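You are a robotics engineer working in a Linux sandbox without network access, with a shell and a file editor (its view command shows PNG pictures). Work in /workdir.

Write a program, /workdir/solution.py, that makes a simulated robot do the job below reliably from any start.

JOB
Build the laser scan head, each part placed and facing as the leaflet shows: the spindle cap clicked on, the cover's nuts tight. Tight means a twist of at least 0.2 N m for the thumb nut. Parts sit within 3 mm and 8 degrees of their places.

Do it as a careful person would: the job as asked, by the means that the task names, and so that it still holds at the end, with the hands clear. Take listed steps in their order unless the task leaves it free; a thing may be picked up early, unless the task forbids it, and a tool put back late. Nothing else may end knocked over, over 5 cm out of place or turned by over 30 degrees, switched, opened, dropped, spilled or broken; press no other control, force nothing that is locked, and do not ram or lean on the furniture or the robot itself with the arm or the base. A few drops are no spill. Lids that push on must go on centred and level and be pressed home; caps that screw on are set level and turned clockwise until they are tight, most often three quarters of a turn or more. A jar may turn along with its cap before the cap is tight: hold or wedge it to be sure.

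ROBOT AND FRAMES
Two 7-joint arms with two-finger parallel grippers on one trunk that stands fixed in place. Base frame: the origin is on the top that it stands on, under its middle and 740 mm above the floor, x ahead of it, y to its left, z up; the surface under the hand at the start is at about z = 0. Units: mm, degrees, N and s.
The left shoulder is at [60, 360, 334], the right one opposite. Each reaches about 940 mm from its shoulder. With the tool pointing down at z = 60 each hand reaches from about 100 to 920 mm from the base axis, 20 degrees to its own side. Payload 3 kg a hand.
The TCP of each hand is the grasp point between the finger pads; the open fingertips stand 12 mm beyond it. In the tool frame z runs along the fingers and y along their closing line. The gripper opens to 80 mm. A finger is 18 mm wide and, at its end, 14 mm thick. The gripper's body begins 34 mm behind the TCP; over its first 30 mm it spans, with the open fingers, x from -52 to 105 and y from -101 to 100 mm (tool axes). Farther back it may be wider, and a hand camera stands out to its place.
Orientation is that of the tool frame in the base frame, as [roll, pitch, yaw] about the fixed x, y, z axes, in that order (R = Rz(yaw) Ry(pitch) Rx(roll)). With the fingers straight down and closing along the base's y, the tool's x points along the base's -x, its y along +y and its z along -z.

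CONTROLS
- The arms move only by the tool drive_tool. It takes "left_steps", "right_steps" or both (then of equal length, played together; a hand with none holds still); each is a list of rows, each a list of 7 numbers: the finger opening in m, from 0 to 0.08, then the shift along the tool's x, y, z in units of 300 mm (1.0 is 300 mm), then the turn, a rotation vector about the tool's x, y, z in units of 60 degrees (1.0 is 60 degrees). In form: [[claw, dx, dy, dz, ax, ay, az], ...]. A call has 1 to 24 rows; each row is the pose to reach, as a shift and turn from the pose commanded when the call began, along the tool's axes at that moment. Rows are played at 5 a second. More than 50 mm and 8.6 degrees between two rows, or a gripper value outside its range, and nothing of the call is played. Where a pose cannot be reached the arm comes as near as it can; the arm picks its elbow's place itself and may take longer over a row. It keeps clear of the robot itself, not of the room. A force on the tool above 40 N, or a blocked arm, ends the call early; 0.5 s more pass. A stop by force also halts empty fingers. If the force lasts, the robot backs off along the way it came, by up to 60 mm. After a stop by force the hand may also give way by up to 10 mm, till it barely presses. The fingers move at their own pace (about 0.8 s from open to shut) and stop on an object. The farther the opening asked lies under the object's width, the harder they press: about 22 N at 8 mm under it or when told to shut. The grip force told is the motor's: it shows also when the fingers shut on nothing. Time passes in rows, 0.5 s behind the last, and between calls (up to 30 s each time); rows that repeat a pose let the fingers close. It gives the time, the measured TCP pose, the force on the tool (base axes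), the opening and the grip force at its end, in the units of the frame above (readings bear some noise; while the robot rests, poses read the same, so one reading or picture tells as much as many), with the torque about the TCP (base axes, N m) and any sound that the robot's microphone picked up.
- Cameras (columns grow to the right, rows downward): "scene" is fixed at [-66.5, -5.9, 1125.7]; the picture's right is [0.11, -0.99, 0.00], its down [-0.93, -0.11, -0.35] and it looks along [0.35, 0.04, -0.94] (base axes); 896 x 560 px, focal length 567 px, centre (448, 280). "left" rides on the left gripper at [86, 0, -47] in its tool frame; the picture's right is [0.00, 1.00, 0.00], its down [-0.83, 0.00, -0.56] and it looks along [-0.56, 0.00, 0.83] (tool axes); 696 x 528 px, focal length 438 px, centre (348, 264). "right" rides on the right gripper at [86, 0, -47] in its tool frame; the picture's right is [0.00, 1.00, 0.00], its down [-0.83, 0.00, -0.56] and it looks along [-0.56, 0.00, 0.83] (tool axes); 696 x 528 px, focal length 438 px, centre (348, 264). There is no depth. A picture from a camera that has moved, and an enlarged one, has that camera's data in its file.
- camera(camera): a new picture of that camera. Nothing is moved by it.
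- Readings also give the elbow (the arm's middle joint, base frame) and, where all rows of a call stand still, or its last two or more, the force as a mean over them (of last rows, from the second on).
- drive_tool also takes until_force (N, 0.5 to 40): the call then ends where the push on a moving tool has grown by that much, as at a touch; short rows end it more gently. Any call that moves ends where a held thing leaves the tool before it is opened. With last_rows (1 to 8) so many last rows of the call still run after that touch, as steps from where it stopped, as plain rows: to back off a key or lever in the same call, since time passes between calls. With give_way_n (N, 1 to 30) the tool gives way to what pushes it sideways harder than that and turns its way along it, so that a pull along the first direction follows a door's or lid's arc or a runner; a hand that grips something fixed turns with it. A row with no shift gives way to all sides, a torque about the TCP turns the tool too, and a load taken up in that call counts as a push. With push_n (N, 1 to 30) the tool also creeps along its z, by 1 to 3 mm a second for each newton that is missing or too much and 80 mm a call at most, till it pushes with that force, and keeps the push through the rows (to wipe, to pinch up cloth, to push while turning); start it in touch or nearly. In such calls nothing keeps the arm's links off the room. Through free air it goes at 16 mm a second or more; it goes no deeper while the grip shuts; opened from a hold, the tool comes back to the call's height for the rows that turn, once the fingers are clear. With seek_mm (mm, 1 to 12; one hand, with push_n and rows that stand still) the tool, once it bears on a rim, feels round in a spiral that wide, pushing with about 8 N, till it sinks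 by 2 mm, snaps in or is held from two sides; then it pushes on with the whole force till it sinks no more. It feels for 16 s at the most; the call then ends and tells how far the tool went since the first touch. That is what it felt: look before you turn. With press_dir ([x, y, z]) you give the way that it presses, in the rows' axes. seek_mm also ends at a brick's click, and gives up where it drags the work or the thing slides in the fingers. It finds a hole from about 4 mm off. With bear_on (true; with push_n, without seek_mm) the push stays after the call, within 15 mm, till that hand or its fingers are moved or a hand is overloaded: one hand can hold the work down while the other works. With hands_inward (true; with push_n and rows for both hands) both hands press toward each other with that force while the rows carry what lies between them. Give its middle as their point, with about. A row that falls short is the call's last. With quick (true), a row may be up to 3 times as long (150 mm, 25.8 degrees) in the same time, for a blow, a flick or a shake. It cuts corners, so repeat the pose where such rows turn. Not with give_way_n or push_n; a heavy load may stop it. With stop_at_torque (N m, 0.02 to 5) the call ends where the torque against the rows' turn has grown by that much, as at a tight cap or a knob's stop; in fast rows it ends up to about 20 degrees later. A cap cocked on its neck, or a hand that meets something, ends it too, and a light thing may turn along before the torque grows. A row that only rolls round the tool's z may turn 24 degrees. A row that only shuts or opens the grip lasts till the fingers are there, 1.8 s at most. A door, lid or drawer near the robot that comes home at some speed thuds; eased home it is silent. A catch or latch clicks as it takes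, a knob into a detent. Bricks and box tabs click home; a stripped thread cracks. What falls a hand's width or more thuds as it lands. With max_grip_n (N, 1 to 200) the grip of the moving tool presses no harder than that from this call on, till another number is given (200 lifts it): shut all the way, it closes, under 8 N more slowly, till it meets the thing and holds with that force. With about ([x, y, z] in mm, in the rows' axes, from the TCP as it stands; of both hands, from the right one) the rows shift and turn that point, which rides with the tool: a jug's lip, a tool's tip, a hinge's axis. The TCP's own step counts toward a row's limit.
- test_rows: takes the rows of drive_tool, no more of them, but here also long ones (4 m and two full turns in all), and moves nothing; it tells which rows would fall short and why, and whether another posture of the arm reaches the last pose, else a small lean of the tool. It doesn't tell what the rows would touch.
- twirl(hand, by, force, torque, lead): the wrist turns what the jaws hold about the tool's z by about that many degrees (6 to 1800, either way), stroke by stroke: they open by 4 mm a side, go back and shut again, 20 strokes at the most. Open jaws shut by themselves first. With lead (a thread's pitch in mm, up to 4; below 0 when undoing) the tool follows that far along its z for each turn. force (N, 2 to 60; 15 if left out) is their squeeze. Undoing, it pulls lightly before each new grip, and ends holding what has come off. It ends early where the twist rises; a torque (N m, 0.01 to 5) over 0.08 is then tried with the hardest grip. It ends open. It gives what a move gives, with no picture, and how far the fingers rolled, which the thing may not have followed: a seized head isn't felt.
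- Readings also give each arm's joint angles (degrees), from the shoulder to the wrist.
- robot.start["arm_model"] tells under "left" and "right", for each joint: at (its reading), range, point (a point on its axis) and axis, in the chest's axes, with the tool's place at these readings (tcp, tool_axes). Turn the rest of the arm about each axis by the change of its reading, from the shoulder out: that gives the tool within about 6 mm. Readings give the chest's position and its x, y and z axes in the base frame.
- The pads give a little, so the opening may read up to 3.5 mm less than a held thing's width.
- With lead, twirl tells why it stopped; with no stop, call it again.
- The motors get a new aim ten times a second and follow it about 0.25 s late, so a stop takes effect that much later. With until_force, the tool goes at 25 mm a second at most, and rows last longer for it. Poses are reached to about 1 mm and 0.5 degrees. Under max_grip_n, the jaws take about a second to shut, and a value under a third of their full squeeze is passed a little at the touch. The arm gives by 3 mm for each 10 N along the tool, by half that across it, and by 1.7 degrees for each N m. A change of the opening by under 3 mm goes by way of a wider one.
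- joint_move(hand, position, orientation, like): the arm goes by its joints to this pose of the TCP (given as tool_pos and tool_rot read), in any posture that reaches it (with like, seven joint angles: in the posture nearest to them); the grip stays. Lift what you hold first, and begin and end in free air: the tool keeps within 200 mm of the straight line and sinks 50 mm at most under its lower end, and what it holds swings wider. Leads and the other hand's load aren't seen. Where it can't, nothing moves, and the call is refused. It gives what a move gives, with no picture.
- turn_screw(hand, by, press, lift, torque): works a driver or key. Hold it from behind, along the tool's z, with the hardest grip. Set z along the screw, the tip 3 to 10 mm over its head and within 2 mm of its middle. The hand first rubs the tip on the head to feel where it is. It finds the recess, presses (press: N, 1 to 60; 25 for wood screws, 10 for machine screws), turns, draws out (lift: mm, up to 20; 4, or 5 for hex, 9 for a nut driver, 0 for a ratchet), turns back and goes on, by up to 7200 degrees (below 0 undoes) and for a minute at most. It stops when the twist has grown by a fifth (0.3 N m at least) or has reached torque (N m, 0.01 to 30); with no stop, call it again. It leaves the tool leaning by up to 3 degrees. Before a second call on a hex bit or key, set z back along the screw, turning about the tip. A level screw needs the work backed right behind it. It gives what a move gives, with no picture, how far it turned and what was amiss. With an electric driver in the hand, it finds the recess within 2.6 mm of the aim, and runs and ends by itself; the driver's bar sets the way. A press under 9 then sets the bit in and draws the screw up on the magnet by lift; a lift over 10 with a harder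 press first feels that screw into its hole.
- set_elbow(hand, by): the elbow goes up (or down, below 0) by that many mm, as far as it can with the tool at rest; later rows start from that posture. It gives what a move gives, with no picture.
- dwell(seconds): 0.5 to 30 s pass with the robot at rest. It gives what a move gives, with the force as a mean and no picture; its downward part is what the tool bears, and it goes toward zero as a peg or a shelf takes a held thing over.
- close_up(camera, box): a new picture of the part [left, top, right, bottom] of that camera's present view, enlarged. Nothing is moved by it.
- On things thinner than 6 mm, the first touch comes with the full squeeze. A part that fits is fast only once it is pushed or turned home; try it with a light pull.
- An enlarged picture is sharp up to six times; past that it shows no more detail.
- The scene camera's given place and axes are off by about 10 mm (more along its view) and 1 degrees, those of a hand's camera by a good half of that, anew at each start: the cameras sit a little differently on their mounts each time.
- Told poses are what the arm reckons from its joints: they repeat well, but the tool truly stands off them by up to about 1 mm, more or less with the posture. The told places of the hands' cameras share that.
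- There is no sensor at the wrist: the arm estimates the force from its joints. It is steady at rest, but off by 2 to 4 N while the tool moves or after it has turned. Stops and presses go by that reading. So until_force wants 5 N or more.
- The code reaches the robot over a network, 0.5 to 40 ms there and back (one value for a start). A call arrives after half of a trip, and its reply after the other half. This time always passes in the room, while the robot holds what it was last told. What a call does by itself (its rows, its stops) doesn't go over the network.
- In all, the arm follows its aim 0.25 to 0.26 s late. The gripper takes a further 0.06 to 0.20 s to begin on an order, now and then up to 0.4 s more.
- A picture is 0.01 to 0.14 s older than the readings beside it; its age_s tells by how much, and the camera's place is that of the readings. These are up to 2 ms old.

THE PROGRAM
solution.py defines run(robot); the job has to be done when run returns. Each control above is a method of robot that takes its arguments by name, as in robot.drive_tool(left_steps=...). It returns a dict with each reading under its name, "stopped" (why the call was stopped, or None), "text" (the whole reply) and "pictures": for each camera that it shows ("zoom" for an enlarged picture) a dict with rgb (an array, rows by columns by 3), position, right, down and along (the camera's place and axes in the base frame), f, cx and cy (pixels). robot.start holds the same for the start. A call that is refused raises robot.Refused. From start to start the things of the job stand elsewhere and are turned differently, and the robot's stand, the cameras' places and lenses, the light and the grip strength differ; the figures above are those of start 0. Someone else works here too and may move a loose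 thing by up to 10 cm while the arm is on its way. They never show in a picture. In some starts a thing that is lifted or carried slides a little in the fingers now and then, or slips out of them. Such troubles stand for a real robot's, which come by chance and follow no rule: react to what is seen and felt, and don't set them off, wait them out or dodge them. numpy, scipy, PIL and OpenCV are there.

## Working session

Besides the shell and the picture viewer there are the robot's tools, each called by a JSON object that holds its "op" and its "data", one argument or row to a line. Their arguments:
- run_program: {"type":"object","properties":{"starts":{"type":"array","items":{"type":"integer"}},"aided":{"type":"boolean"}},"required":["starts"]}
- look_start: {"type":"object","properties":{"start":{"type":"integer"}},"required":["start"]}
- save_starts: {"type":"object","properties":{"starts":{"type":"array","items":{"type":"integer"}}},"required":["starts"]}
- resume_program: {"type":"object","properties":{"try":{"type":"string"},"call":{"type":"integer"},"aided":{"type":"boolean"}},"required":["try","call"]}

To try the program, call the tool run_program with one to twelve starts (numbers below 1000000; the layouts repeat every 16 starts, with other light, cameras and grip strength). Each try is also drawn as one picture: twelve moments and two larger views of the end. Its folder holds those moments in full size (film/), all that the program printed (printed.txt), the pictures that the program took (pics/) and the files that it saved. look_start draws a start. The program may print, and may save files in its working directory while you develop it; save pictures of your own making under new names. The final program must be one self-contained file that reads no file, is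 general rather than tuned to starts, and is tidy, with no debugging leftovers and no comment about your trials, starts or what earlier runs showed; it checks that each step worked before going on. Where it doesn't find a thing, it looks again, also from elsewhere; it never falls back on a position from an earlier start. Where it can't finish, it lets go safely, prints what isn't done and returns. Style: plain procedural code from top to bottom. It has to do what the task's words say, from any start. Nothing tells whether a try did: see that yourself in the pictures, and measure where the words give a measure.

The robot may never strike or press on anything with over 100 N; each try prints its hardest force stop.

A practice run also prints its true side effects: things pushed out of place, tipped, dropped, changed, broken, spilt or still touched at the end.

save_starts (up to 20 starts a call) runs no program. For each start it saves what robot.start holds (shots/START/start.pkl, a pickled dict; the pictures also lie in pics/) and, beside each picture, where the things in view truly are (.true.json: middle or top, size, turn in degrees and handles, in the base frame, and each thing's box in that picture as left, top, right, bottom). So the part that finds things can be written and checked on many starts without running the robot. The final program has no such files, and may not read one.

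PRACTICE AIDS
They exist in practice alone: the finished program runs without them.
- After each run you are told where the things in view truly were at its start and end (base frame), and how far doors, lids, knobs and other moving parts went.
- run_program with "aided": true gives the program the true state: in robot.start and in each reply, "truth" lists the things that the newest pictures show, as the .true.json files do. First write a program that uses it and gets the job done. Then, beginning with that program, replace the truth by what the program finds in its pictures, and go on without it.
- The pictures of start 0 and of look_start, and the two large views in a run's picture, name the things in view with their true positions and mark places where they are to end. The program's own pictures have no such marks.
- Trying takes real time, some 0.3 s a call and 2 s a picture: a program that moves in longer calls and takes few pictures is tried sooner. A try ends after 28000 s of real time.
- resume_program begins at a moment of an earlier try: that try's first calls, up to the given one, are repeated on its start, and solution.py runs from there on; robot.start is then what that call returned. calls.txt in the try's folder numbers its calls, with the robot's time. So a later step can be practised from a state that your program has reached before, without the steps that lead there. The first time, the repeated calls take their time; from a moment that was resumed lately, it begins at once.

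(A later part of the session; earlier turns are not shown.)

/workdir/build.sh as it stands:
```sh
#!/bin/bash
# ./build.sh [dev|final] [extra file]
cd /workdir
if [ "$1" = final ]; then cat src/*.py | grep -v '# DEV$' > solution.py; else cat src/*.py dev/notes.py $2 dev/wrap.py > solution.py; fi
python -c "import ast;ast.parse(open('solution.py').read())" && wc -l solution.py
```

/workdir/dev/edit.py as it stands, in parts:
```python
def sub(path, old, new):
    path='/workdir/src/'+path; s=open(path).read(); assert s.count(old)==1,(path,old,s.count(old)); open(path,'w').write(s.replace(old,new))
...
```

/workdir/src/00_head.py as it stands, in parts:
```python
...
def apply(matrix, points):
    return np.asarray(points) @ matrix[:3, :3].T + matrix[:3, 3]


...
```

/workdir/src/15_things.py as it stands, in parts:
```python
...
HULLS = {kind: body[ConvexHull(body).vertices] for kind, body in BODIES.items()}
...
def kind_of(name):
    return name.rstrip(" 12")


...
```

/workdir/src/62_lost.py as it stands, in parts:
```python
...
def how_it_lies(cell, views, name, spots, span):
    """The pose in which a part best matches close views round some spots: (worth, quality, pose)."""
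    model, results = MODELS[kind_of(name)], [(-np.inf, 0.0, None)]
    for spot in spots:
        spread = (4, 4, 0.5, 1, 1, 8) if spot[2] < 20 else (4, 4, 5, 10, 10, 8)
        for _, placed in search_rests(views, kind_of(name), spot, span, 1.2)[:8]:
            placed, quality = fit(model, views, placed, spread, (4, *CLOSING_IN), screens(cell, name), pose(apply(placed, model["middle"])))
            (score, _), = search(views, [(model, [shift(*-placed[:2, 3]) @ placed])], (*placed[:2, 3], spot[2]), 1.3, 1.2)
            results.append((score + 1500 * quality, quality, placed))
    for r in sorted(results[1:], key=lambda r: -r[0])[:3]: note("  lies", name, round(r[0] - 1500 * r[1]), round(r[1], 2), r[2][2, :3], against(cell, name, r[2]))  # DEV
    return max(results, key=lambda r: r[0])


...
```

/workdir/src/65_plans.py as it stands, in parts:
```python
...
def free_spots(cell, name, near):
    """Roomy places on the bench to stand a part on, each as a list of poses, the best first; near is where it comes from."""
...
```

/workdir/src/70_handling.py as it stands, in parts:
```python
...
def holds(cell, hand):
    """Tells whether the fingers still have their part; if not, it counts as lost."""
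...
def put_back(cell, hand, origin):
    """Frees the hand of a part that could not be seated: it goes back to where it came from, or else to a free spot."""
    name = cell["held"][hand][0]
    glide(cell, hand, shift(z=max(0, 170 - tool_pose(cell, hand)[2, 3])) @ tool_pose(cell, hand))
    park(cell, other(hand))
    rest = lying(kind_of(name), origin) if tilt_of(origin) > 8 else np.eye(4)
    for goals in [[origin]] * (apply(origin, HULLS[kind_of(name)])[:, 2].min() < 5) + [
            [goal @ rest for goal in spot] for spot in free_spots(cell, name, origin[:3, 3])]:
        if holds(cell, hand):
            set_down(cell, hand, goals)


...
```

```bash
cd /workdir && cat src/65_plans.py dev/notes.py dev/wrap.py dev/odd.py dev/resume.sh dev/edit.py
```

```text
# ---------------------------------------------------------------- planning grips

HOVER = 90
OPEN_BY, LOOSEN_BY = 11, 8
UP = np.array([0.0, 0.0, HOVER])

# How far the fingers lean, and how far they stay short of the grip's place, so that their tips alone hold the part.
LEANS = [(lean, 0) for lean in (0, 15, -15, 30, -30, 42, -42, 50)] + [(lean, 7) for lean in (30, -30, 36, -36, 44, 52)]
TURNING_LEANS = (0, 15, -15, 30, -30, -36, -41, 41, 48, 54, 60)


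def grips(kind, placed):
    """Ways to grip an upright part: (cost, tool pose, width)."""
    ways = []
    for like in like_poses(kind, placed):
        for cost, position, yaw, width in GRIPS[kind]:
            for lean, short in LEANS:
                for flip in (0, 180)[:1 + SYMMETRY[kind] % 2]:
                    tool = downward(apply(like, position), yaw_of(like) + yaw + flip, lean)
                    offset = -short * unit([*tool[:2, 2], 0]) + (0, 0, max(0, 2.3 - apply(tool, FINGER)[:, 2].min()))
                    ways.append((cost + abs(lean) / 6 + short, shift(*offset) @ tool, width))
    return ways


def headroom(up):
    """How high the TCP must stay above the bench with this direction of the tool upward."""
    return max(2.3 - (FINGER @ up).min(), 5 - (HAND_MODEL["corners"] @ up).min())


def turning_grips(kind, placed):
    """Ways to grip a fallen part and set it down with another lean: (cost, tool pose, width, its pose then, its rest)."""
    heading = placed[:3, 2] if abs(placed[2, 2]) < 0.95 else placed[:3, 0]
    offsets, ways = box(np.arange(-30, 31, 2.0), (0,), np.arange(-36, 21, 2.0)), []
    for yaw in np.degrees(np.arctan2(heading[1], heading[0])) + np.arange(0, 360, 90):
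        for lean in TURNING_LEANS:
            tool = downward(apply(placed, WEIGHTS[kind]), yaw, lean)
            body = apply(inverse(tool) @ placed, BODIES[kind])
            low, high = body[:, 1].min(), body[:, 1].max()
            contact = np.min([(np.abs(body[side, None] - offsets - (0, 0, 1))[..., ::2] < (8.5, 10)).all(2).sum(0)
                              for side in (body[:, 1] < low + 1, body[:, 1] > high - 1)], 0)
            costs = 30 / (contact + 0.01) + np.linalg.norm(offsets, axis=1) / 20
            fits = (contact >= 4) & (body[:, 2].min() - offsets[:, 2] > -30) & (apply(tool, offsets)[:, 2] > headroom(tool[2, :3]))
            for second in TURNING_LEANS if fits.any() and high - low < 65 else ():
                after = downward((0, 0, 0), 0, second)
                turned = after @ inverse(tool) @ placed
                rest, angle = settles_in(kind, turned[2, :3])
                clear = fits & (offsets @ after[2, :3] - (body @ after[2, :3]).min() > headroom(after[2, :3]))
                if rest is not None and clear.any():
                    best = np.argmin(np.where(clear, costs, np.inf))
                    ways.append((costs[best] + (abs(lean) + abs(second)) / 20 + angle / 5, tool @ shift(*offsets[best]) @ shift(y=(low + high) / 2),
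                                 high - low, lying(kind, turned), rest))
    return ways


def shifted(tool, offsets):
    return [shift(*offset) @ tool for offset in offsets]


def passes(scene, corners, offsets):
    """Whether a convex load can be shifted through these offsets; what it touches where it lies does not count."""
    def outside(corners):
        planes = ConvexHull(corners).equations
        return (points @ planes[:, :3].T + planes[:, 3]).max(1)

    points = scene.data[scene.query_ball_point(corners.mean(0), np.linalg.norm(np.ptp(corners, axis=0)) / 2 + np.abs(offsets).max() + 20)]
    points = points[outside(corners) > 4]
    return all(outside(np.vstack([corners + a, corners + b])).min(initial=9) > 3.5 for a, b in zip([np.zeros(3), *offsets], offsets))


def ways_out(scene, corners, back):
    """The offsets through which a load can be lifted away: straight back, or after a step from under what overhangs it."""
    if passes(scene, corners, [back]):
        return [[back]]
    steps = np.c_[ring(45, 12), np.full(12, 12)]
    return [[step, step + back] for step in steps if passes(scene, corners, [step, step + back])]


def room_for(cell, scene, path, opening):
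    """How much room the gripper has on straight lines through some poses."""
    least = np.inf
    for start, end in zip(path, path[1:]):
        for share in (1, 0.75, 0.5, 0.25, 0):
            if least > 0:
                least = min(least, hand_clearance(cell, scene, start + share * (end - start), opening))
    return least


def stance(cell, hand, scene, path, opening):
    """How hard it is for the hand to go through some poses, and from which posture it does so best."""
    room = room_for(cell, scene, path, opening)
    if room < 2 or any(side == hand and max(gap(path[1], failed)) < 10 for side, failed in cell["refused"]):
        return np.inf, None
    cost, posture = choose_posture(cell, hand, scene, path, 4)
    return cost + (max(0, 9 - room) / 4) ** 2, posture


def way_down(name, tool):
    """The poses that the tool goes through to set a part down; a nut on its stud is also turned."""
    turns = (15, 30) if kind_of(name) == "thumb nut" and tool[2, 3] > STUD_TOP else ()
    return [shift(*UP) @ tool, tool] + [tool @ turn(z=angle) for angle in turns]


def parked(cell):
    """The cell as it will be when the idle arm has made room."""
    return {**cell, "readings": {hand + "_joint angles": PARKED for hand in HANDS}}


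def plan_taking(cell, hand, scene, name, tool, width):
    """How the hand best comes down to a grip and lifts the part away; None if it can't."""
    corners = apply(cell["things"][name], HULLS[kind_of(name)])
    for back in [-HOVER * tool[:3, 2], UP][:1 + (tilt_of(tool) < 175)]:
        for way in ways_out(scene, corners, back) if room_for(cell, scene, shifted(tool, [back, 0 * UP]), width + OPEN_BY) > 2 else ():
            cost, posture = stance(cell, hand, scene, shifted(tool, [back, 0 * UP, *way[:-1]]), width + OPEN_BY)
            if np.isfinite(cost):
                return {"cost": cost + len(way) - 1, "hand": hand, "name": name, "grip": inverse(cell["things"][name]) @ tool,
                        "width": width, "posture": posture, "back": back, "way": way}
    return None


def choose_plan(cell, name, options, limit=np.inf):
    """The hand, the grip and the posture with which a part is best moved; options are (cost, tool pose, width, goal poses)."""
    cell, scene = parked(cell), surroundings(cell, [name])
    known, best = {}, None

    def putting(hand, tool, opening):
        key = (hand, opening, (tool.round(1) + 0.0).tobytes())
        if key not in known:
            known[key] = stance(cell, hand, scene, way_down(name, tool), opening)[0]
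        return known[key]

    for cost, tool, width, goals in sorted(options, key=lambda option: option[0]):
        for hand in HANDS if cost + 0.5 < limit else ():
            plan = plan_taking(cell, hand, scene, name, tool, width)
            if plan and cost + plan["cost"] < limit:
                costs = [cost + plan["cost"] + putting(hand, goal @ plan["grip"], width + LOOSEN_BY) for goal in goals]
                if min(costs) < limit:
                    best, limit = {**plan, "cost": min(costs), "goal": goals[np.argmin(costs)]}, min(costs)
    return best


def plan_seating(cell, name, limit=np.inf):
    """A plan to take an upright part straight to its place. A nut is gripped from right above, so that it can be turned."""
    kind = kind_of(name)
    goals = like_poses(kind, cell["things"]["chassis"] @ HOMES[name])
    plan = choose_plan(cell, name, [(cost, tool, width, goals) for cost, tool, width in grips(kind, cell["things"][name])
                                    if kind != "thumb nut" or tilt_of(tool) > 178], limit)
    return plan and {**plan, "deed": "seat"}


def free_spots(cell, name, near):
    """Roomy places on the bench to stand a part on, each as a list of poses, the best first; near is where it comes from."""
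    spots = box(np.arange(200, 541, 20), np.arange(-520, 521, 20), (25,))
    spots = spots[np.min([np.linalg.norm(spots[:, :2] - arm["shoulder"][:2], axis=1) for arm in cell["arms"].values()], 0) > 280]
    room = np.minimum(surroundings(cell, [name]).query(spots)[0], wall_distance(cell, spots + (0, 0, 500)) - 40) - MODELS[kind_of(name)]["radius"]
    worth = np.minimum(room, 90) - np.linalg.norm(spots - near, axis=1) / 20 - np.linalg.norm(spots - cell["things"]["chassis"][:3, 3], axis=1) / 12
    chosen = []
    for spot in spots[np.argsort(-worth)][room[np.argsort(-worth)] > 25]:
        if len(chosen) < 4 and all(np.linalg.norm(spot - taken) > 100 for taken in chosen):
            chosen.append(spot)
    return [[shift(*spot[:2]) @ turn(z=yaw) for yaw in range(0, 360, 45)] for spot in chosen]


def with_seating(cell, plan, limit):
    """A plan that moves a part on the bench, with the cost of seating it afterwards added; None above the limit."""
    after = plan and plan_seating({**cell, "things": {**cell["things"], plan["name"]: plan["goal"]}}, plan["name"], limit - plan["cost"])
    return after and {**plan, "cost": plan["cost"] + after["cost"]}


def plan_moving(cell, name, limit=np.inf):
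    """A plan to stand a part on a free spot from which it is easy to seat."""
    placed, best = cell["things"][name], None
    for spot in free_spots(cell, name, placed[:3, 3]):
        plan = with_seating(cell, choose_plan(cell, name, [(*grip, spot) for grip in grips(kind_of(name), placed)], limit), limit)
        if plan:
            best, limit = {**plan, "deed": "stand"}, plan["cost"] - 2
    return best


def plan_turning(cell, name, spot, limit):
    """A plan to turn a fallen part toward upright and set it down on a spot."""
    placed = cell["things"][name]
    return choose_plan(cell, name, [(cost + tilt_of(rest) / 10, tool, width, [goal @ turned for goal in spot])
                                    for cost, tool, width, turned, rest in turning_grips(kind_of(name), placed)
                                    if tilt_of(rest) < max(tilt_of(placed) - 20, 1)], limit)


def plan_righting(cell, name):
    """A plan to turn a fallen part toward upright, or else to lay it where there is room to do so."""
    placed = cell["things"][name]
    spots = free_spots(cell, name, placed[:3, 3])[:2]
    ways = [way for way in turning_grips(kind_of(name), placed) if abs(tilt_of(way[4]) - tilt_of(placed)) <= 20]
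    plan = next(filter(None, (plan_turning(cell, name, spot, 35) for spot in spots)), None)
    for spot in spots if ways and not plan else ():
        rest = min(ways, key=lambda way: way[0])[3]
        for goal in spot:
            if not plan and plan_turning({**cell, "things": {**cell["things"], name: goal @ rest}}, name, spot, 30):
                plan = choose_plan(cell, name, [(cost, tool, width, [goal @ facing(turned, rest)]) for cost, tool, width, turned, _ in ways])
    return plan and {**plan, "deed": "turn"}


def plan_pushing(cell, name, limit=np.inf):
    """A plan to push the cover by the side of its handle to where that is easier to grip."""
    placed, scene, best = cell["things"][name], surroundings(cell, [name]), None
    for like in like_poses(name, placed):
        for distance in (35, 55, 80):
            push = distance * like[:3, 1]
            for flip, lean in [(90, 0), (90, -15), (90, -30), (-90, 0), (-90, 15), (-90, 30)] * passes(scene, apply(placed, HULLS[name]), [push]):
                tool = downward(apply(like, (0, -23 - abs(lean) / 5, 20 + abs(lean) / 12)), yaw_of(like) + flip, lean)
                way = [push + 5 * like[:3, 1], push + UP]
                for hand in HANDS:
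                    cost, posture = stance(parked(cell), hand, scene, shifted(tool, [UP, 0 * UP, *way]), 20 + OPEN_BY)
                    plan = cost < limit and with_seating(cell, {
                        "cost": cost + abs(lean) / 10, "hand": hand, "name": name, "grip": inverse(placed) @ tool, "width": 20,
                        "posture": posture, "back": UP, "way": way, "goal": shift(*push) @ placed, "deed": "push"}, limit)
                    if plan:
                        best, limit = plan, plan["cost"] - 1
    return best


def next_move(cell, name):
    """What to do to get a part seated: to right it, to seat it, to move it to where that is easier, or to clear a neighbour away."""
    fallen = tilt_of(cell["things"][name]) > 8
    plan = plan_righting(cell, name) if fallen else plan_seating(cell, name)
    if not fallen and (plan is None or plan["cost"] > 9):
        plan = (plan_pushing if name == "clear cover" else plan_moving)(cell, name, plan["cost"] - 3 if plan else np.inf) or plan
    loose = {thing: gap(placed, cell["things"][name])[0] for thing, placed in cell["things"].items()
             if thing in HOMES and thing != name and thing not in cell["built"]}
    for neighbour in sorted(loose, key=loose.get):
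        if plan is None and loose[neighbour] < MODELS[kind_of(name)]["radius"] + 140 and tilt_of(cell["things"][neighbour]) < 8:
            plan = plan_moving(cell, neighbour)
    return plan

# ---- development helpers (not part of the final program)
np.set_printoptions(precision=2, suppress=True, linewidth=200)
NOTES = open('notes.txt', 'w') if __name__ != '__main__' else __import__('sys').stdout
LOG = []
def now(): return BASE + sum(not isinstance(r, str) for _, _, r in LOG) - 1
def note(*a): print(f'[{now()}]', *a, file=NOTES, flush=True)
def true_pose(name, near):
    kind = kind_of(name)
    for n, a, r in reversed(LOG):
        if isinstance(r, str): continue
        c = [t for t in r.get('truth') or [] if t['name'].replace('scan head ', '') == kind]
        if c and (kind != 'thumb nut' or min(np.linalg.norm(np.array(t['centre'][:2]) - near[:2, 3]) for t in c) < 25):
            t = min(c, key=lambda t: np.linalg.norm(np.array(t['centre'][:2]) - near[:2, 3]))
            return shift(t['centre'][0], t['centre'][1], t['foot_top_z'][0]) @ turn(z=t['yaw']) @ shift(-{'laser module': 4.8, 'beam sensor': 2.8}.get(kind, 0)), t['tilt']
def against(cell, name, placed=None):
    P = cell['things'][name] if placed is None else placed
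    Q = true_pose(name, P)
    if Q is None: return f'at {P[:3, 3]} yaw {yaw_of(P):.1f} tilt {tilt_of(P):.1f}'
    sym = 360 / SYMMETRY.get(kind_of(name), 1)
    return f'off truth {P[:3, 3] - Q[0][:3, 3]} yaw {(yaw_of(P) - yaw_of(Q[0]) + sym / 2) % sym - sym / 2:.1f} tilt {tilt_of(P):.1f}/{Q[1]}'
BASE = 0
def checkpoint(cell):
    import pickle
    keep = {k: v for k, v in cell.items() if k not in ('robot', 'readings')}
    keep['readings'] = {k: v for k, v in cell['readings'].items() if k not in ('pictures', 'truth')}
    pickle.dump(keep, open(f'ck_{now()}.pkl', 'wb'))
def restore(robot, path):
    import pickle
    global BASE
    BASE = int(path.split('ck_')[1][:-4])
    cell = pickle.load(open(path, 'rb')); cell['robot'] = robot
    return cell

# ---- development wrapper (not part of the final program)
_plain_run = run
def run(robot):
    import pickle, traceback, time
    log = []
    def pack(r):
        r = dict(r)
        r['pictures'] = {k: dict(p, rgb=cv2.imencode('.png', p['rgb'], [cv2.IMWRITE_PNG_COMPRESSION, 1])[1]) for k, p in r.get('pictures', {}).items()}
        return r
    class Proxy:
        Refused = robot.Refused
        start = robot.start
        def __getattr__(self, name):
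            def control(**args):
                try:
                    r = getattr(robot, name)(**args)
                except robot.Refused as e:
                    log.append((name, args, str(e))); raise
                log.append((name, args, pack(r)))
                return r
            return control
    log.append(('start', {}, pack(robot.start)))
    globals()['LOG'] = log
    try:
        _plain_run(Proxy())
    except Exception:
        traceback.print_exc(file=__import__('sys').stdout)
    print('cpu', round(time.process_time()), 'calls', len(log))
    pickle.dump(log, open('log.pkl', 'wb'))
"""prints the unusual lines of runs' notes"""
import sys,re,glob
for f in sorted(glob.glob(f'/workdir/runs/{sys.argv[1]}*/notes.txt')):
    print('==',f.split('/')[-2]); name=''
    for l in open(f):
        l=l.rstrip(); n=[float(x) for x in re.findall(r'-?\d+\.?\d*',l.split('] ',1)[1])]
        w=l.split('] ',1)[1]; odd=False
        if w.startswith('PLAN'): name=w[5:16]; odd='None' in w
        elif w.startswith('hold'): odd=n[0]<.5 or max(map(abs,n[1:4]))>2 or max(map(abs,n[4:7]))>2.5 or max(map(abs,n[7:9]))>1.5
        elif w.startswith('chassis'): odd=n[0]<.6 or max(map(abs,n[1:4]))>2
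        elif w.startswith('find again'): m=n[1:] if 'nut' in w else n; odd=m[1]<.5 or max(map(abs,m[2:4]))>1.5
        elif w.startswith('down'): odd=abs(n[2])>1.2 or 'cap' in name
        elif w.startswith('seated'): odd=n[0]<.55 or max(map(abs,n[1:4]))>1.3
        elif w.startswith('shut'): odd=abs(n[0]-n[1])>1.7
        elif w.startswith('at grip'): odd='None' not in w
        elif w.startswith(('REFUSED','STOPPED','LOST','twirl','on stud')): odd=True
        if odd: print(name,re.sub(r'stopped in row.*?as the tool got','STOP',l)[:170])
#!/bin/bash
# dev/resume.sh RUN CK [python statements run before build_up]
cat > /workdir/dev/x_resume.py <<EOT

def run(robot):
    cell = restore(robot, '/workdir/runs/$1/ck_$2.pkl')
    if 'left_tool_pos' in robot.start: cell['readings'] = robot.start
$3
    build_up(cell)
    for hand in HANDS: park(cell, hand)
    print('left', [n for n in HOMES if n not in cell['built']])
EOT
/workdir/build.sh dev dev/x_resume.py
def sub(path, old, new):
    path='/workdir/src/'+path; s=open(path).read(); assert s.count(old)==1,(path,old,s.count(old)); open(path,'w').write(s.replace(old,new))
def between(path,a,b,new):
    path='/workdir/src/'+path; s=open(path).read(); i=s.index(a); j=s.index(b,i+1) if b else len(s); open(path,'w').write(s[:i]+new+s[j:])
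```

```bash
cd /workdir && python - <<'E'
import sys; sys.path.insert(0,'dev')
from edit import *
sub('70_handling.py','''    for goals in [[origin]] * (apply(origin, HULLS[kind_of(name)])[:, 2].min() < 5) + [
            [goal @ rest for goal in spot] for spot in free_spots(cell, name, origin[:3, 3])]:
        if holds(cell, hand):''','''    places = [[goal @ rest for goal in spot] for spot in free_spots(cell, name, origin[:3, 3])]
    on_bench = apply(origin, HULLS[kind_of(name)])[:, 2].min() < 5
    for goals in [[origin], *places] if on_bench else places:
        if holds(cell, hand):''')
sub('62_lost.py','score + 1500 * quality','score + 3000 * quality')
sub('62_lost.py','round(r[0] - 1500 * r[1])','round(r[0] - 3000 * r[1])')
E
cat > dev/odd.py <<'E'
"""prints the unusual lines of runs' notes"""
import sys,re,glob
for f in sorted(glob.glob(f'/workdir/runs/{sys.argv[1]}*/notes.txt')):
    print('==',f.split('/')[-2]); name=''
    for l in open(f):
        l=l.rstrip()
        if '] ' not in l or not l.startswith('['): continue
        w=l.split('] ',1)[1]; n=[float(x) for x in re.findall(r'-?\d+\.?\d*',w)]; odd=False
        aided='off truth' in w
        if w.startswith('PLAN'): name=w[5:].split(' (')[0].split(' None')[0]; odd='None' in w or "'seat'" not in w
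        elif w.startswith('hold'): odd=n[0]<.5 or max(map(abs,n[1:4]))>2 or max(map(abs,n[4:7]))>2.5 or aided and max(map(abs,n[7:9]))>1.7
        elif w.startswith('chassis'): odd=n[0]<.6 or max(map(abs,n[1:4]))>2
        elif w.startswith('find again'): m=n[1:] if 'nut' in w else n; odd=m[1]<.5 or aided and max(map(abs,m[2:4]))>1.7
        elif w.startswith('down'): odd=abs(n[2])>1.4 and 'cap' not in name
        elif w.startswith('seated'): odd=n[0]<.5 or max(map(abs,n[1:4]))>1.5
        elif w.startswith('shut'): odd=abs(n[0]-n[1])>1.9
        elif w.startswith('mount'): odd=n[-1]>1
        elif w.startswith('sighting'): odd=n[1]<.5
        elif w.startswith(('REFUSED','STOPPED','LOST','SEEK','SLID','DOUBTED','leads','  lies','ODD')): odd=True
        if odd: print(name[:8],re.sub(r'\s+',' ',re.sub(r'stopped in row.*?as the tool got','STOP',l))[:150])
E
./build.sh dev; df -h /workdir | tail -1; du -sh runs
```

```text
1890 solution.py
/dev/vda        252G  3.9G   78G   5% /
2.4G	runs
```

{"op": "run_program", "data": {
  "starts": [49,50,51,52,53,55,56,57,59,60,62,63],
  "aided": true
}}

```text
start 49: the program ran to its end; ended at 836 s after 631 calls; force stops 0; side effects: none; picture: runs/027_start49/film.png
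truly, at the start (base frame, mm): scan head chassis middle [337.0, -59.0, 36.0], turned -92.0 degrees; laser module middle [375.0, 430.0, 21.0], turned 151.0 degrees; collimator lens middle [291.0, 120.0, 21.0], turned -94.0 degrees; slit plate middle [481.0, 152.0, 21.0], turned 104.0 degrees; beam shaper middle [419.0, 260.0, 18.0], turned -70.0 degrees; corner mirror middle [478.0, 217.0, 20.0], turned -84.0 degrees; scan lens middle [274.0, 313.0, 18.0], turned 157.0 degrees; sloped mirror middle [100.0, 25.0, 18.0], turned 69.0 degrees; beam sensor middle [136.0, 257.0, 16.0], turned 101.0 degrees; polygon mirror middle [485.0, -42.0, 7.0], turned -85.0 degrees; clear cover middle [295.0, -398.0, 12.0], turned -93.0 degrees; spindle cap middle [106.0, 94.0, 8.0], turned -28.0 degrees; thumb nut middle [566.0, -271.0, 9.0], turned 141.0 degrees; thumb nut middle [576.0, -378.0, 9.0], turned 13.0 degrees; leaflet middle [656.0, 46.0, 133.0], turned -86.0 degrees
truly, at the end (base frame, mm): scan head chassis middle [337.0, -59.0, 36.0], turned -92.0 degrees; laser module middle [390.0, 22.0, 35.0], turned -92.0 degrees; collimator lens middle [388.0, -29.0, 35.0], turned -92.0 degrees; slit plate middle [386.0, -66.0, 35.0], turned 88.0 degrees; beam shaper middle [385.0, -105.0, 32.0], turned -92.0 degrees; corner mirror middle [383.0, -151.0, 34.0], turned -92.0 degrees; scan lens middle [274.0, 313.0, 18.0], turned 157.0 degrees; sloped mirror middle [100.0, 25.0, 18.0], turned 69.0 degrees; beam sensor middle [136.0, 257.0, 16.0], turned 101.0 degrees; polygon mirror middle [297.0, -137.0, 39.0], turned -92.0 degrees; clear cover middle [295.0, -398.0, 12.0], turned -93.0 degrees; spindle cap middle [297.0, -137.0, 54.0], turned -138.0 degrees; thumb nut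 middle [566.0, -271.0, 9.0], turned 141.0 degrees; thumb nut middle [576.0, -378.0, 9.0], turned 13.0 degrees
Not done: beam sensor, sloped mirror, scan lens, clear cover, thumb nut 1, thumb nut 2
cpu 223 calls 632

start 50: the program ran to its end; ended at 752 s after 471 calls; force stops 0; side effects: none; picture: runs/027_start50/film.png
truly, at the start (base frame, mm): scan head chassis middle [275.0, -46.0, 36.0], turned 8.0 degrees; laser module middle [341.0, 438.0, 21.0], turned -67.0 degrees; collimator lens middle [471.0, 5.0, 21.0], turned -27.0 degrees; slit plate middle [329.0, 109.0, 21.0], turned 87.0 degrees; beam shaper middle [119.0, 93.0, 18.0], turned -57.0 degrees; corner mirror middle [547.0, 259.0, 20.0], turned -137.0 degrees; scan lens middle [436.0, 240.0, 18.0], turned -159.0 degrees; sloped mirror middle [247.0, 127.0, 18.0], turned -156.0 degrees; beam sensor middle [69.0, 142.0, 16.0], turned 85.0 degrees; polygon mirror middle [401.0, 161.0, 7.0], turned -15.0 degrees; clear cover middle [297.0, -364.0, 12.0], turned 151.0 degrees; spindle cap middle [186.0, 188.0, 8.0], turned 152.0 degrees; thumb nut middle [591.0, -367.0, 9.0], turned -6.0 degrees; thumb nut middle [538.0, -358.0, 9.0], turned 77.0 degrees; leaflet middle [622.0, -97.0, 133.0], turned -88.0 degrees
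truly, at the end (base frame, mm): scan head chassis middle [276.0, -46.0, 36.0], turned 8.0 degrees; laser module middle [186.0, -8.0, 35.0], turned 8.0 degrees; collimator lens middle [237.0, -1.0, 35.0], turned 8.0 degrees; slit plate middle [275.0, 4.0, 35.0], turned 8.0 degrees; beam shaper middle [312.0, 9.0, 32.0], turned -172.0 degrees; corner mirror middle [358.0, 16.0, 34.0], turned 8.0 degrees; scan lens middle [293.0, -80.0, 32.0], turned -172.0 degrees; sloped mirror middle [239.0, -87.0, 32.0], turned 8.0 degrees; beam sensor middle [193.0, -108.0, 30.0], turned 9.0 degrees; polygon mirror middle [360.0, -71.0, 39.0], turned 8.0 degrees; clear cover middle [276.0, -46.0, 74.0], turned -172.0 degrees; spindle cap middle [360.0, -71.0, 54.0], turned 116.0 degrees; thumb nut middle [149.0, -64.0, 75.0], turned 92.0 degrees; thumb nut middle [402.0, -28.0, 75.0], turned -45.0 degrees
The scan head is built.
cpu 92 calls 472

start 51: the program ran to its end; ended at 874 s after 570 calls; force stops 0; side effects: none; picture: runs/027_start51/film.png
truly, at the start (base frame, mm): scan head chassis middle [321.0, -63.0, 36.0], turned -87.0 degrees; laser module middle [445.0, 326.0, 21.0], turned -20.0 degrees; collimator lens middle [454.0, 68.0, 21.0], turned 150.0 degrees; slit plate middle [132.0, 221.0, 21.0], turned 25.0 degrees; beam shaper middle [150.0, -8.0, 18.0], turned -106.0 degrees; corner mirror middle [188.0, 77.0, 20.0], turned 103.0 degrees; scan lens middle [389.0, 399.0, 18.0], turned 144.0 degrees; sloped mirror middle [321.0, 200.0, 18.0], turned -99.0 degrees; beam sensor middle [300.0, 151.0, 16.0], turned -172.0 degrees; polygon mirror middle [499.0, 155.0, 7.0], turned 144.0 degrees; clear cover middle [338.0, -427.0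, 12.0], turned -94.0 degrees; spindle cap middle [129.0, 85.0, 8.0], turned -35.0 degrees; thumb nut middle [171.0, -84.0, 9.0], turned 37.0 degrees; thumb nut middle [212.0, -264.0, 9.0], turned -82.0 degrees; leaflet middle [622.0, -124.0, 133.0], turned -93.0 degrees
truly, at the end (base frame, mm): scan head chassis middle [320.0, -63.0, 36.0], turned -87.0 degrees; laser module middle [365.0, 23.0, 35.0], turned -86.0 degrees; collimator lens middle [368.0, -28.0, 35.0], turned -86.0 degrees; slit plate middle [370.0, -66.0, 35.0], turned -87.0 degrees; beam shaper middle [373.0, -103.0, 32.0], turned -87.0 degrees; corner mirror middle [376.0, -149.0, 34.0], turned -86.0 degrees; scan lens middle [285.0, -77.0, 32.0], turned 94.0 degrees; sloped mirror middle [282.0, -23.0, 32.0], turned -87.0 degrees; beam sensor middle [265.0, 25.0, 30.0], turned -86.0 degrees; polygon mirror middle [290.0, -145.0, 39.0], turned 154.0 degrees; clear cover middle [321.0, -62.0, 74.0], turned -86.0 degrees; spindle cap middle [289.0, -145.0, 55.0], turned -36.0 degrees; thumb nut middle [313.0, 65.0, 75.0], turned -87.0 degrees; thumb nut middle [328.0, -191.0, 75.0], turned 103.0 degrees
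The scan head is built.
cpu 160 calls 571

start 52: the program ran to its end; ended at 695 s after 436 calls; force stops 1, the hardest at 40 N; side effects: none; picture: runs/027_start52/film.png
truly, at the start (base frame, mm): scan head chassis middle [283.0, -35.0, 36.0], turned 77.0 degrees; laser module middle [471.0, 71.0, 21.0], turned 135.0 degrees; collimator lens middle [444.0, 216.0, 21.0], turned 22.0 degrees; slit plate middle [504.0, 174.0, 21.0], turned 71.0 degrees; beam shaper middle [502.0, -34.0, 18.0], turned 38.0 degrees; corner mirror middle [245.0, 229.0, 20.0], turned -102.0 degrees; scan lens middle [368.0, 254.0, 18.0], turned 75.0 degrees; sloped mirror middle [227.0, 331.0, 18.0], turned 174.0 degrees; beam sensor middle [186.0, 170.0, 16.0], turned -163.0 degrees; polygon mirror middle [485.0, -130.0, 7.0], turned 174.0 degrees; clear cover middle [340.0, -486.0, 12.0], turned -177.0 degrees; spindle cap middle [539.0, 341.0, 8.0], turned -99.0 degrees; thumb nut middle [365.0, -308.0, 9.0], turned -4.0 degrees; thumb nut middle [420.0, -267.0, 9.0], turned -143.0 degrees; leaflet middle [655.0, -44.0, 133.0], turned -86.0 degrees
truly, at the end (base frame, mm): scan head chassis middle [283.0, -34.0, 36.0], turned 77.0 degrees; laser module middle [216.0, -103.0, 35.0], turned 77.0 degrees; collimator lens middle [228.0, -54.0, 35.0], turned -103.0 degrees; slit plate middle [236.0, -17.0, 35.0], turned -103.0 degrees; beam shaper middle [244.0, 20.0, 32.0], turned 77.0 degrees; corner mirror middle [254.0, 65.0, 34.0], turned 77.0 degrees; scan lens middle [321.0, -30.0, 32.0], turned 78.0 degrees; sloped mirror middle [309.0, -83.0, 32.0], turned 77.0 degrees; beam sensor middle [312.0, -133.0, 30.0], turned 78.0 degrees;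 polygon mirror middle [336.0, 36.0, 39.0], turned -163.0 degrees; clear cover middle [283.0, -33.0, 74.0], turned -103.0 degrees; spindle cap middle [336.0, 36.0, 54.0], turned -107.0 degrees; thumb nut middle [311.0, 91.0, 75.0], turned 168.0 degrees; thumb nut middle [255.0, -159.0, 75.0], turned -28.0 degrees
The scan head is built.
cpu 90 calls 437

start 53: the program did not end by itself; ended at 74 s after 57 calls; force stops 0; side effects: none; picture: runs/027_start53/film.png
truly, at the start (base frame, mm): scan head chassis middle [263.0, 24.0, 36.0], turned 141.0 degrees; laser module middle [542.0, 318.0, 21.0], turned -33.0 degrees; collimator lens middle [420.0, 376.0, 21.0], turned 77.0 degrees; slit plate middle [262.0, 349.0, 21.0], turned 176.0 degrees; beam shaper middle [356.0, 391.0, 18.0], turned -112.0 degrees; corner mirror middle [175.0, 508.0, 20.0], turned -126.0 degrees; scan lens middle [342.0, 257.0, 18.0], turned 73.0 degrees; sloped mirror middle [265.0, 227.0, 18.0], turned -37.0 degrees; beam sensor middle [476.0, 431.0, 16.0], turned 117.0 degrees; polygon mirror middle [444.0, 298.0, 7.0], turned -13.0 degrees; clear cover middle [243.0, -339.0, 12.0], turned -107.0 degrees; spindle cap middle [212.0, 230.0, 8.0], turned 153.0 degrees; thumb nut middle [494.0, -264.0, 9.0], turned -88.0 degrees; thumb nut middle [509.0, -29.0, 9.0], turned 110.0 degrees; leaflet middle [657.0, -22.0, 133.0], turned -90.0 degrees
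truly, at the end (base frame, mm): scan head chassis middle [263.0, 24.0, 36.0], turned 141.0 degrees; laser module middle [542.0, 318.0, 21.0], turned -33.0 degrees; collimator lens middle [420.0, 376.0, 21.0], turned 77.0 degrees; slit plate middle [262.0, 349.0, 21.0], turned 176.0 degrees; beam shaper middle [356.0, 391.0, 18.0], turned -112.0 degrees; corner mirror middle [175.0, 508.0, 20.0], turned -126.0 degrees; scan lens middle [342.0, 257.0, 18.0], turned 73.0 degrees; sloped mirror middle [265.0, 227.0, 18.0], turned -37.0 degrees; beam sensor middle [476.0, 431.0, 16.0], turned 117.0 degrees; polygon mirror middle [444.0, 298.0, 7.0], turned -13.0 degrees; clear cover middle [243.0, -339.0, 12.0], turned -107.0 degrees; spindle cap middle [212.0, 230.0, 8.0], turned 153.0 degrees; thumb nut middle [494.0, -264.0, 9.0], turned -88.0 degrees; thumb nut middle [509.0, -29.0, 9.0], turned 110.0 degrees; leaflet middle [657.0, -22.0, 133.0], turned -90.0 degrees

start 55: the program ran to its end; ended at 828 s after 590 calls; force stops 0; side effects: none; picture: runs/027_start55/film.png
truly, at the start (base frame, mm): scan head chassis middle [240.0, -13.0, 36.0], turned 8.0 degrees; laser module middle [381.0, 242.0, 21.0], turned 118.0 degrees; collimator lens middle [439.0, 260.0, 21.0], turned -36.0 degrees; slit plate middle [280.0, 256.0, 21.0], turned -13.0 degrees; beam shaper middle [461.0, -38.0, 18.0], turned -56.0 degrees; corner mirror middle [183.0, 254.0, 20.0], turned 59.0 degrees; scan lens middle [426.0, 35.0, 18.0], turned -14.0 degrees; sloped mirror middle [453.0, 118.0, 18.0], turned -172.0 degrees; beam sensor middle [391.0, 140.0, 16.0], turned 62.0 degrees; polygon mirror middle [491.0, -113.0, 7.0], turned -161.0 degrees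; clear cover middle [291.0, -389.0, 12.0], turned -51.0 degrees; spindle cap middle [286.0, 142.0, 8.0], turned -164.0 degrees; thumb nut middle [493.0, -375.0, 9.0], turned -116.0 degrees; thumb nut middle [269.0, -189.0, 9.0], turned -125.0 degrees; leaflet middle [671.0, -14.0, 133.0], turned -90.0 degrees
truly, at the end (base frame, mm): scan head chassis middle [238.0, -13.0, 36.0], turned 8.0 degrees; laser module middle [149.0, 25.0, 35.0], turned 8.0 degrees; collimator lens middle [200.0, 32.0, 35.0], turned 8.0 degrees; slit plate middle [238.0, 37.0, 35.0], turned 8.0 degrees; beam shaper middle [275.0, 42.0, 32.0], turned 8.0 degrees; corner mirror middle [320.0, 49.0, 34.0], turned 8.0 degrees; scan lens middle [255.0, -47.0, 32.0], turned 8.0 degrees; sloped mirror middle [201.0, -54.0, 32.0], turned 8.0 degrees; beam sensor middle [155.0, -75.0, 30.0], turned 8.0 degrees; polygon mirror middle [322.0, -38.0, 39.0], turned 128.0 degrees; clear cover middle [238.0, -13.0, 74.0], turned 8.0 degrees; spindle cap middle [322.0, -38.0, 54.0], turned -171.0 degrees; thumb nut middle [365.0, 4.0, 75.0], turned 118.0 degrees; thumb nut middle [269.0, -190.0, 9.0], turned -123.0 degrees
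Not done: thumb nut 2
cpu 124 calls 591

start 56: the program ran to its end; ended at 924 s after 601 calls; force stops 0; side effects: none; picture: runs/027_start56/film.png
truly, at the start (base frame, mm): scan head chassis middle [291.0, 32.0, 36.0], turned 0.0 degrees; laser module middle [423.0, 174.0, 21.0], turned -40.0 degrees; collimator lens middle [322.0, 425.0, 21.0], turned -151.0 degrees; slit plate middle [409.0, 297.0, 21.0], turned 142.0 degrees; beam shaper middle [176.0, 211.0, 18.0], turned -103.0 degrees; corner mirror middle [486.0, 242.0, 20.0], turned 126.0 degrees; scan lens middle [342.0, 261.0, 18.0], turned 65.0 degrees; sloped mirror middle [350.0, 551.0, 18.0], turned -16.0 degrees; beam sensor middle [229.0, 365.0, 16.0], turned 20.0 degrees; polygon mirror middle [535.0, 379.0, 7.0], turned -81.0 degrees; clear cover middle [241.0, -286.0, 12.0], turned -82.0 degrees; spindle cap middle [158.0, 444.0, 8.0], turned 163.0 degrees; thumb nut middle [481.0, 46.0, 9.0], turned -106.0 degrees; thumb nut middle [388.0, -156.0, 9.0], turned 78.0 degrees; leaflet middle [646.0, 118.0, 133.0], turned -86.0 degrees
truly, at the end (base frame, mm): scan head chassis middle [291.0, 32.0, 36.0], turned 0.0 degrees; laser module middle [208.0, 82.0, 35.0], turned 0.0 degrees; collimator lens middle [259.0, 82.0, 35.0], turned -180.0 degrees; slit plate middle [297.0, 82.0, 35.0], turned -180.0 degrees; beam shaper middle [334.0, 82.0, 32.0], turned -180.0 degrees; corner mirror middle [380.0, 82.0, 34.0], turned 0.0 degrees; scan lens middle [303.0, -4.0, 32.0], turned 0.0 degrees; sloped mirror middle [248.0, -4.0, 32.0], turned 0.0 degrees; beam sensor middle [199.0, -18.0, 30.0], turned 0.0 degrees; polygon mirror middle [370.0, -4.0, 39.0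], turned -120.0 degrees; clear cover middle [290.0, 31.0, 74.0], turned -180.0 degrees; spindle cap middle [371.0, -4.0, 54.0], turned 104.0 degrees; thumb nut middle [163.0, 31.0, 75.0], turned 170.0 degrees; thumb nut middle [419.0, 32.0, 75.0], turned -98.0 degrees
The scan head is built.
cpu 169 calls 602

start 57: the program ran to its end; ended at 666 s after 420 calls; force stops 0; side effects: none; picture: runs/027_start57/film.png
truly, at the start (base frame, mm): scan head chassis middle [263.0, 90.0, 36.0], turned -164.0 degrees; laser module middle [508.0, 287.0, 21.0], turned -13.0 degrees; collimator lens middle [508.0, -67.0, 21.0], turned -43.0 degrees; slit plate middle [370.0, 303.0, 21.0], turned 57.0 degrees; beam shaper middle [505.0, 141.0, 18.0], turned 93.0 degrees; corner mirror middle [459.0, 221.0, 20.0], turned -139.0 degrees; scan lens middle [521.0, 354.0, 18.0], turned 98.0 degrees; sloped mirror middle [199.0, 539.0, 18.0], turned -143.0 degrees; beam sensor middle [348.0, 252.0, 16.0], turned 124.0 degrees; polygon mirror middle [417.0, 376.0, 7.0], turned 61.0 degrees; clear cover middle [291.0, -298.0, 12.0], turned -102.0 degrees; spindle cap middle [173.0, 327.0, 8.0], turned -15.0 degrees; thumb nut middle [519.0, -305.0, 9.0], turned -74.0 degrees; thumb nut middle [491.0, -141.0, 9.0], turned -122.0 degrees; leaflet middle [653.0, 28.0, 133.0], turned -88.0 degrees
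truly, at the end (base frame, mm): scan head chassis middle [262.0, 90.0, 36.0], turned -164.0 degrees; laser module middle [355.0, 65.0, 35.0], turned -164.0 degrees; collimator lens middle [306.0, 51.0, 35.0], turned 16.0 degrees; slit plate middle [270.0, 41.0, 35.0], turned 16.0 degrees; beam shaper middle [234.0, 30.0, 32.0], turned 16.0 degrees; corner mirror middle [189.0, 17.0, 34.0], turned -164.0 degrees; scan lens middle [240.0, 121.0, 32.0], turned -163.0 degrees; sloped mirror middle [292.0, 136.0, 32.0], turned -164.0 degrees; beam sensor middle [334.0, 164.0, 30.0], turned -164.0 degrees; polygon mirror middle [175.0, 102.0, 39.0], turned -44.0 degrees; clear cover middle [261.0, 90.0, 74.0], turned -163.0 degrees; spindle cap middle [175.0, 102.0, 54.0], turned 50.0 degrees; thumb nut middle [384.0, 126.0, 75.0], turned 124.0 degrees
The scan head is built.
cpu 85 calls 421

start 59: the program ran to its end; ended at 226 s after 178 calls; force stops 0; side effects: none; picture: runs/027_start59/film.png
truly, at the start (base frame, mm): scan head chassis middle [382.0, -46.0, 36.0], turned -118.0 degrees; laser module middle [420.0, 206.0, 21.0], turned 160.0 degrees; collimator lens middle [97.0, 72.0, 21.0], turned 36.0 degrees; slit plate middle [307.0, 254.0, 21.0], turned 70.0 degrees; beam shaper middle [175.0, 222.0, 18.0], turned -51.0 degrees; corner mirror middle [310.0, 404.0, 20.0], turned -103.0 degrees; scan lens middle [382.0, 279.0, 18.0], turned 3.0 degrees; sloped mirror middle [243.0, 198.0, 18.0], turned 10.0 degrees; beam sensor middle [323.0, 190.0, 16.0], turned -149.0 degrees; polygon mirror middle [167.0, -30.0, 7.0], turned -134.0 degrees; clear cover middle [230.0, -416.0, 12.0], turned -80.0 degrees; spindle cap middle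 [240.0, 430.0, 8.0], turned -2.0 degrees; thumb nut middle [585.0, -429.0, 9.0], turned -127.0 degrees; thumb nut middle [549.0, -294.0, 9.0], turned -124.0 degrees; leaflet middle [664.0, -41.0, 133.0], turned -91.0 degrees
truly, at the end (base frame, mm): scan head chassis middle [382.0, -46.0, 36.0], turned -118.0 degrees; laser module middle [420.0, 206.0, 21.0], turned 160.0 degrees; collimator lens middle [97.0, 72.0, 21.0], turned 36.0 degrees; slit plate middle [307.0, 254.0, 21.0], turned 70.0 degrees; beam shaper middle [175.0, 222.0, 18.0], turned -51.0 degrees; corner mirror middle [310.0, 404.0, 20.0], turned -103.0 degrees; scan lens middle [382.0, 279.0, 18.0], turned 3.0 degrees; sloped mirror middle [243.0, 198.0, 18.0], turned 10.0 degrees; beam sensor middle [323.0, 190.0, 16.0], turned -149.0 degrees; polygon mirror middle [167.0, -30.0, 7.0], turned -134.0 degrees; clear cover middle [230.0, -416.0, 12.0], turned -80.0 degrees; spindle cap middle [240.0, 430.0, 8.0], turned -2.0 degrees; thumb nut middle [585.0, -429.0, 9.0], turned -127.0 degrees; thumb nut middle [549.0, -294.0, 9.0], turned -124.0 degrees
Not done: laser module, corner mirror, collimator lens, slit plate, beam shaper, polygon mirror, spindle cap, beam sensor, sloped mirror, scan lens, clear cover, thumb nut 1, thumb nut 2
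cpu 64 calls 179

start 60: the program ran to its end; ended at 853 s after 543 calls; force stops 0; side effects: none; picture: runs/027_start60/film.png
truly, at the start (base frame, mm): scan head chassis middle [298.0, -54.0, 36.0], turned -87.0 degrees; laser module middle [386.0, 141.0, 21.0], turned -16.0 degrees; collimator lens middle [309.0, 224.0, 21.0], turned 90.0 degrees; slit plate middle [410.0, 366.0, 21.0], turned -143.0 degrees; beam shaper middle [222.0, 399.0, 18.0], turned 85.0 degrees; corner mirror middle [456.0, 362.0, 20.0], turned -178.0 degrees; scan lens middle [266.0, 156.0, 18.0], turned -14.0 degrees; sloped mirror middle [211.0, 173.0, 18.0], turned -20.0 degrees; polygon mirror middle [328.0, 311.0, 7.0], turned -16.0 degrees; clear cover middle [285.0, -381.0, 12.0], turned -80.0 degrees; spindle cap middle [459.0, 86.0, 8.0], turned -165.0 degrees; thumb nut middle [468.0, -381.0, 9.0], turned -47.0 degrees; leaflet middle [590.0, -3.0, 133.0], turned -91.0 degrees
truly, at the end (base frame, mm): scan head chassis middle [296.0, -56.0, 36.0], turned -87.0 degrees; laser module middle [342.0, 30.0, 35.0], turned -87.0 degrees; collimator lens middle [345.0, -21.0, 35.0], turned 93.0 degrees; slit plate middle [346.0, -59.0, 35.0], turned 93.0 degrees; beam shaper middle [349.0, -97.0, 32.0], turned -87.0 degrees; corner mirror middle [351.0, -143.0, 34.0], turned -87.0 degrees; scan lens middle [261.0, -69.0, 32.0], turned 93.0 degrees; sloped mirror middle [259.0, -15.0, 32.0], turned -87.0 degrees; beam sensor middle [242.0, 33.0, 30.0], turned -87.0 degrees; polygon mirror middle [265.0, -137.0, 39.0], turned 32.0 degrees; clear cover middle [296.0, -55.0, 74.0], turned -87.0 degrees; spindle cap middle [265.0, -137.0, 54.0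], turned 156.0 degrees; thumb nut middle [303.0, -183.0, 75.0], turned 122.0 degrees; thumb nut middle [290.0, 72.0, 75.0], turned 36.0 degrees
The scan head is built.
cpu 140 calls 544

start 62: the program ran to its end; ended at 615 s after 433 calls; force stops 0; side effects: none; picture: runs/027_start62/film.png
truly, at the start (base frame, mm): scan head chassis middle [240.0, -68.0, 36.0], turned -107.0 degrees; laser module middle [277.0, 193.0, 21.0], turned -6.0 degrees; collimator lens middle [413.0, 86.0, 21.0], turned -101.0 degrees; slit plate middle [411.0, 212.0, 21.0], turned -25.0 degrees; beam shaper middle [204.0, 311.0, 18.0], turned 130.0 degrees; corner mirror middle [374.0, 336.0, 20.0], turned -135.0 degrees; scan lens middle [433.0, -48.0, 18.0], turned -29.0 degrees; sloped mirror middle [185.0, 132.0, 18.0], turned 87.0 degrees; beam sensor middle [337.0, 397.0, 16.0], turned 61.0 degrees; polygon mirror middle [499.0, 36.0, 7.0], turned 24.0 degrees; clear cover middle [291.0, -424.0, 12.0], turned 112.0 degrees; spindle cap middle [120.0, 189.0, 8.0], turned 71.0 degrees; thumb nut middle [519.0, -275.0, 9.0], turned -150.0 degrees; thumb nut middle [582.0, -438.0, 9.0], turned -98.0 degrees; leaflet middle [666.0, -94.0, 133.0], turned -90.0 degrees
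truly, at the end (base frame, mm): scan head chassis middle [240.0, -67.0, 36.0], turned -107.0 degrees; laser module middle [312.0, -2.0, 35.0], turned -107.0 degrees; collimator lens middle [297.0, -52.0, 35.0], turned -107.0 degrees; slit plate middle [286.0, -88.0, 35.0], turned -107.0 degrees; beam shaper middle [275.0, -124.0, 32.0], turned -107.0 degrees; corner mirror middle [262.0, -168.0, 34.0], turned -107.0 degrees; scan lens middle [202.0, -69.0, 32.0], turned -107.0 degrees; sloped mirror middle [218.0, -17.0, 32.0], turned -107.0 degrees; beam sensor middle [219.0, 34.0, 30.0], turned -107.0 degrees; polygon mirror middle [183.0, -134.0, 39.0], turned 13.0 degrees; clear cover middle [240.0, -67.0, 74.0], turned -106.0 degrees; spindle cap middle [183.0, -134.0, 54.0], turned -20.0 degrees; thumb nut middle [519.0, -275.0, 9.0], turned -150.0 degrees; thumb nut middle [582.0, -438.0, 9.0], turned -75.0 degrees
Not done: thumb nut 1, thumb nut 2
cpu 123 calls 434

start 63: the program ran to its end; ended at 1058 s after 707 calls; force stops 0; side effects: none; picture: runs/027_start63/film.png
truly, at the start (base frame, mm): scan head chassis middle [228.0, -83.0, 36.0], turned -145.0 degrees; laser module middle [279.0, 187.0, 21.0], turned -122.0 degrees; collimator lens middle [438.0, -72.0, 21.0], turned 125.0 degrees; slit plate middle [152.0, 202.0, 21.0], turned 136.0 degrees; beam shaper middle [504.0, -129.0, 18.0], turned -66.0 degrees; corner mirror middle [227.0, 404.0, 20.0], turned -77.0 degrees; scan lens middle [420.0, -131.0, 18.0], turned 0.0 degrees; sloped mirror middle [371.0, 313.0, 18.0], turned -14.0 degrees; beam sensor middle [455.0, 292.0, 16.0], turned 107.0 degrees; polygon mirror middle [354.0, 221.0, 7.0], turned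 41.0 degrees; clear cover middle [328.0, -455.0, 12.0], turned 127.0 degrees; spindle cap middle [183.0, 266.0, 8.0], turned 166.0 degrees; thumb nut middle [510.0, -192.0, 9.0], turned -83.0 degrees; thumb nut middle [524.0, -255.0, 9.0], turned 33.0 degrees; leaflet middle [662.0, -73.0, 133.0], turned -88.0 degrees
truly, at the end (base frame, mm): scan head chassis middle [227.0, -83.0, 36.0], turned -144.0 degrees; laser module middle [324.0, -74.0, 35.0], turned -144.0 degrees; collimator lens middle [282.0, -104.0, 35.0], turned 36.0 degrees; slit plate middle [251.0, -126.0, 35.0], turned -144.0 degrees; beam shaper middle [220.0, -149.0, 32.0], turned -145.0 degrees; corner mirror middle [183.0, -175.0, 34.0], turned -144.0 degrees; scan lens middle [197.0, -60.0, 32.0], turned 36.0 degrees; sloped mirror middle [240.0, -29.0, 32.0], turned -144.0 degrees; beam sensor middle [272.0, 11.0, 30.0], turned -144.0 degrees; polygon mirror middle [141.0, -100.0, 39.0], turned -25.0 degrees; clear cover middle [227.0, -83.0, 74.0], turned -144.0 degrees; spindle cap middle [141.0, -100.0, 54.0], turned 171.0 degrees; thumb nut middle [123.0, -158.0, 75.0], turned 14.0 degrees; thumb nut middle [331.0, -8.0, 75.0], turned -50.0 degrees
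The scan head is built.
cpu 157 calls 708
```

```bash
cd /workdir; cat runs/027_start53/printed.txt | tail -20; ls runs/027_start53 | head -20; cat runs/027_start53/notes.txt | tail; tail -5 runs/027_start53/calls.txt | cut -c1-300; echo; cat runs/027_start59/notes.txt | cut -c1-200
```

```text
calls.txt
film
film.png
notes.txt
pics
printed.txt
solution.py
[40] sighting left 37559 0.81
[42] sighting left 40970 0.82
[44] sighting left 37882 0.8
[44] mount left [ 0.32 -2.9  -2.48  0.   -0.36 -0.17 -2.24 -8.24 -0.03  0.03  0.03 -0.23] worst 0.54
[49] sighting right 60271 0.88
[51] sighting right 60182 0.88
[53] sighting right 47092 0.83
[55] sighting right 34907 0.82
[57] sighting right 36011 0.81
[57] mount right [-2.69 -9.2   2.03 -0.24 -0.32  0.03 -0.6  -0.02  0.    0.04  0.02 -0.08] worst 0.56
53 67.2 s camera
54 70.7 s joint_move
55 70.7 s camera
56 73.5 s joint_move
57 73.5 s camera

[36] sighting left 41770 0.83
[38] sighting left 42195 0.84
[40] sighting left 24850 0.82
[47] sighting right 57883 0.8
[49] sighting right 50452 0.78
[51] sighting right 36165 0.78
[53] sighting right 21158 0.78
[55] sighting right 31610 0.78
[55] mount right [-1.57  1.98 -2.98 -0.18 -1.03 -0.14  8.84  4.45 -0.01  0.03 -0.02 -0.17] worst 0.41
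[88] sighting left 42059 0.82
[90] sighting left 42385 0.84
[92] sighting left 27504 0.82
[129] sighting left 41952 0.81
[131] sighting left 42850 0.86
[133] sighting left 26433 0.83
[170] sighting left 43503 0.81
[172] sighting left 42622 0.85
[174] sighting left 27453 0.82
```

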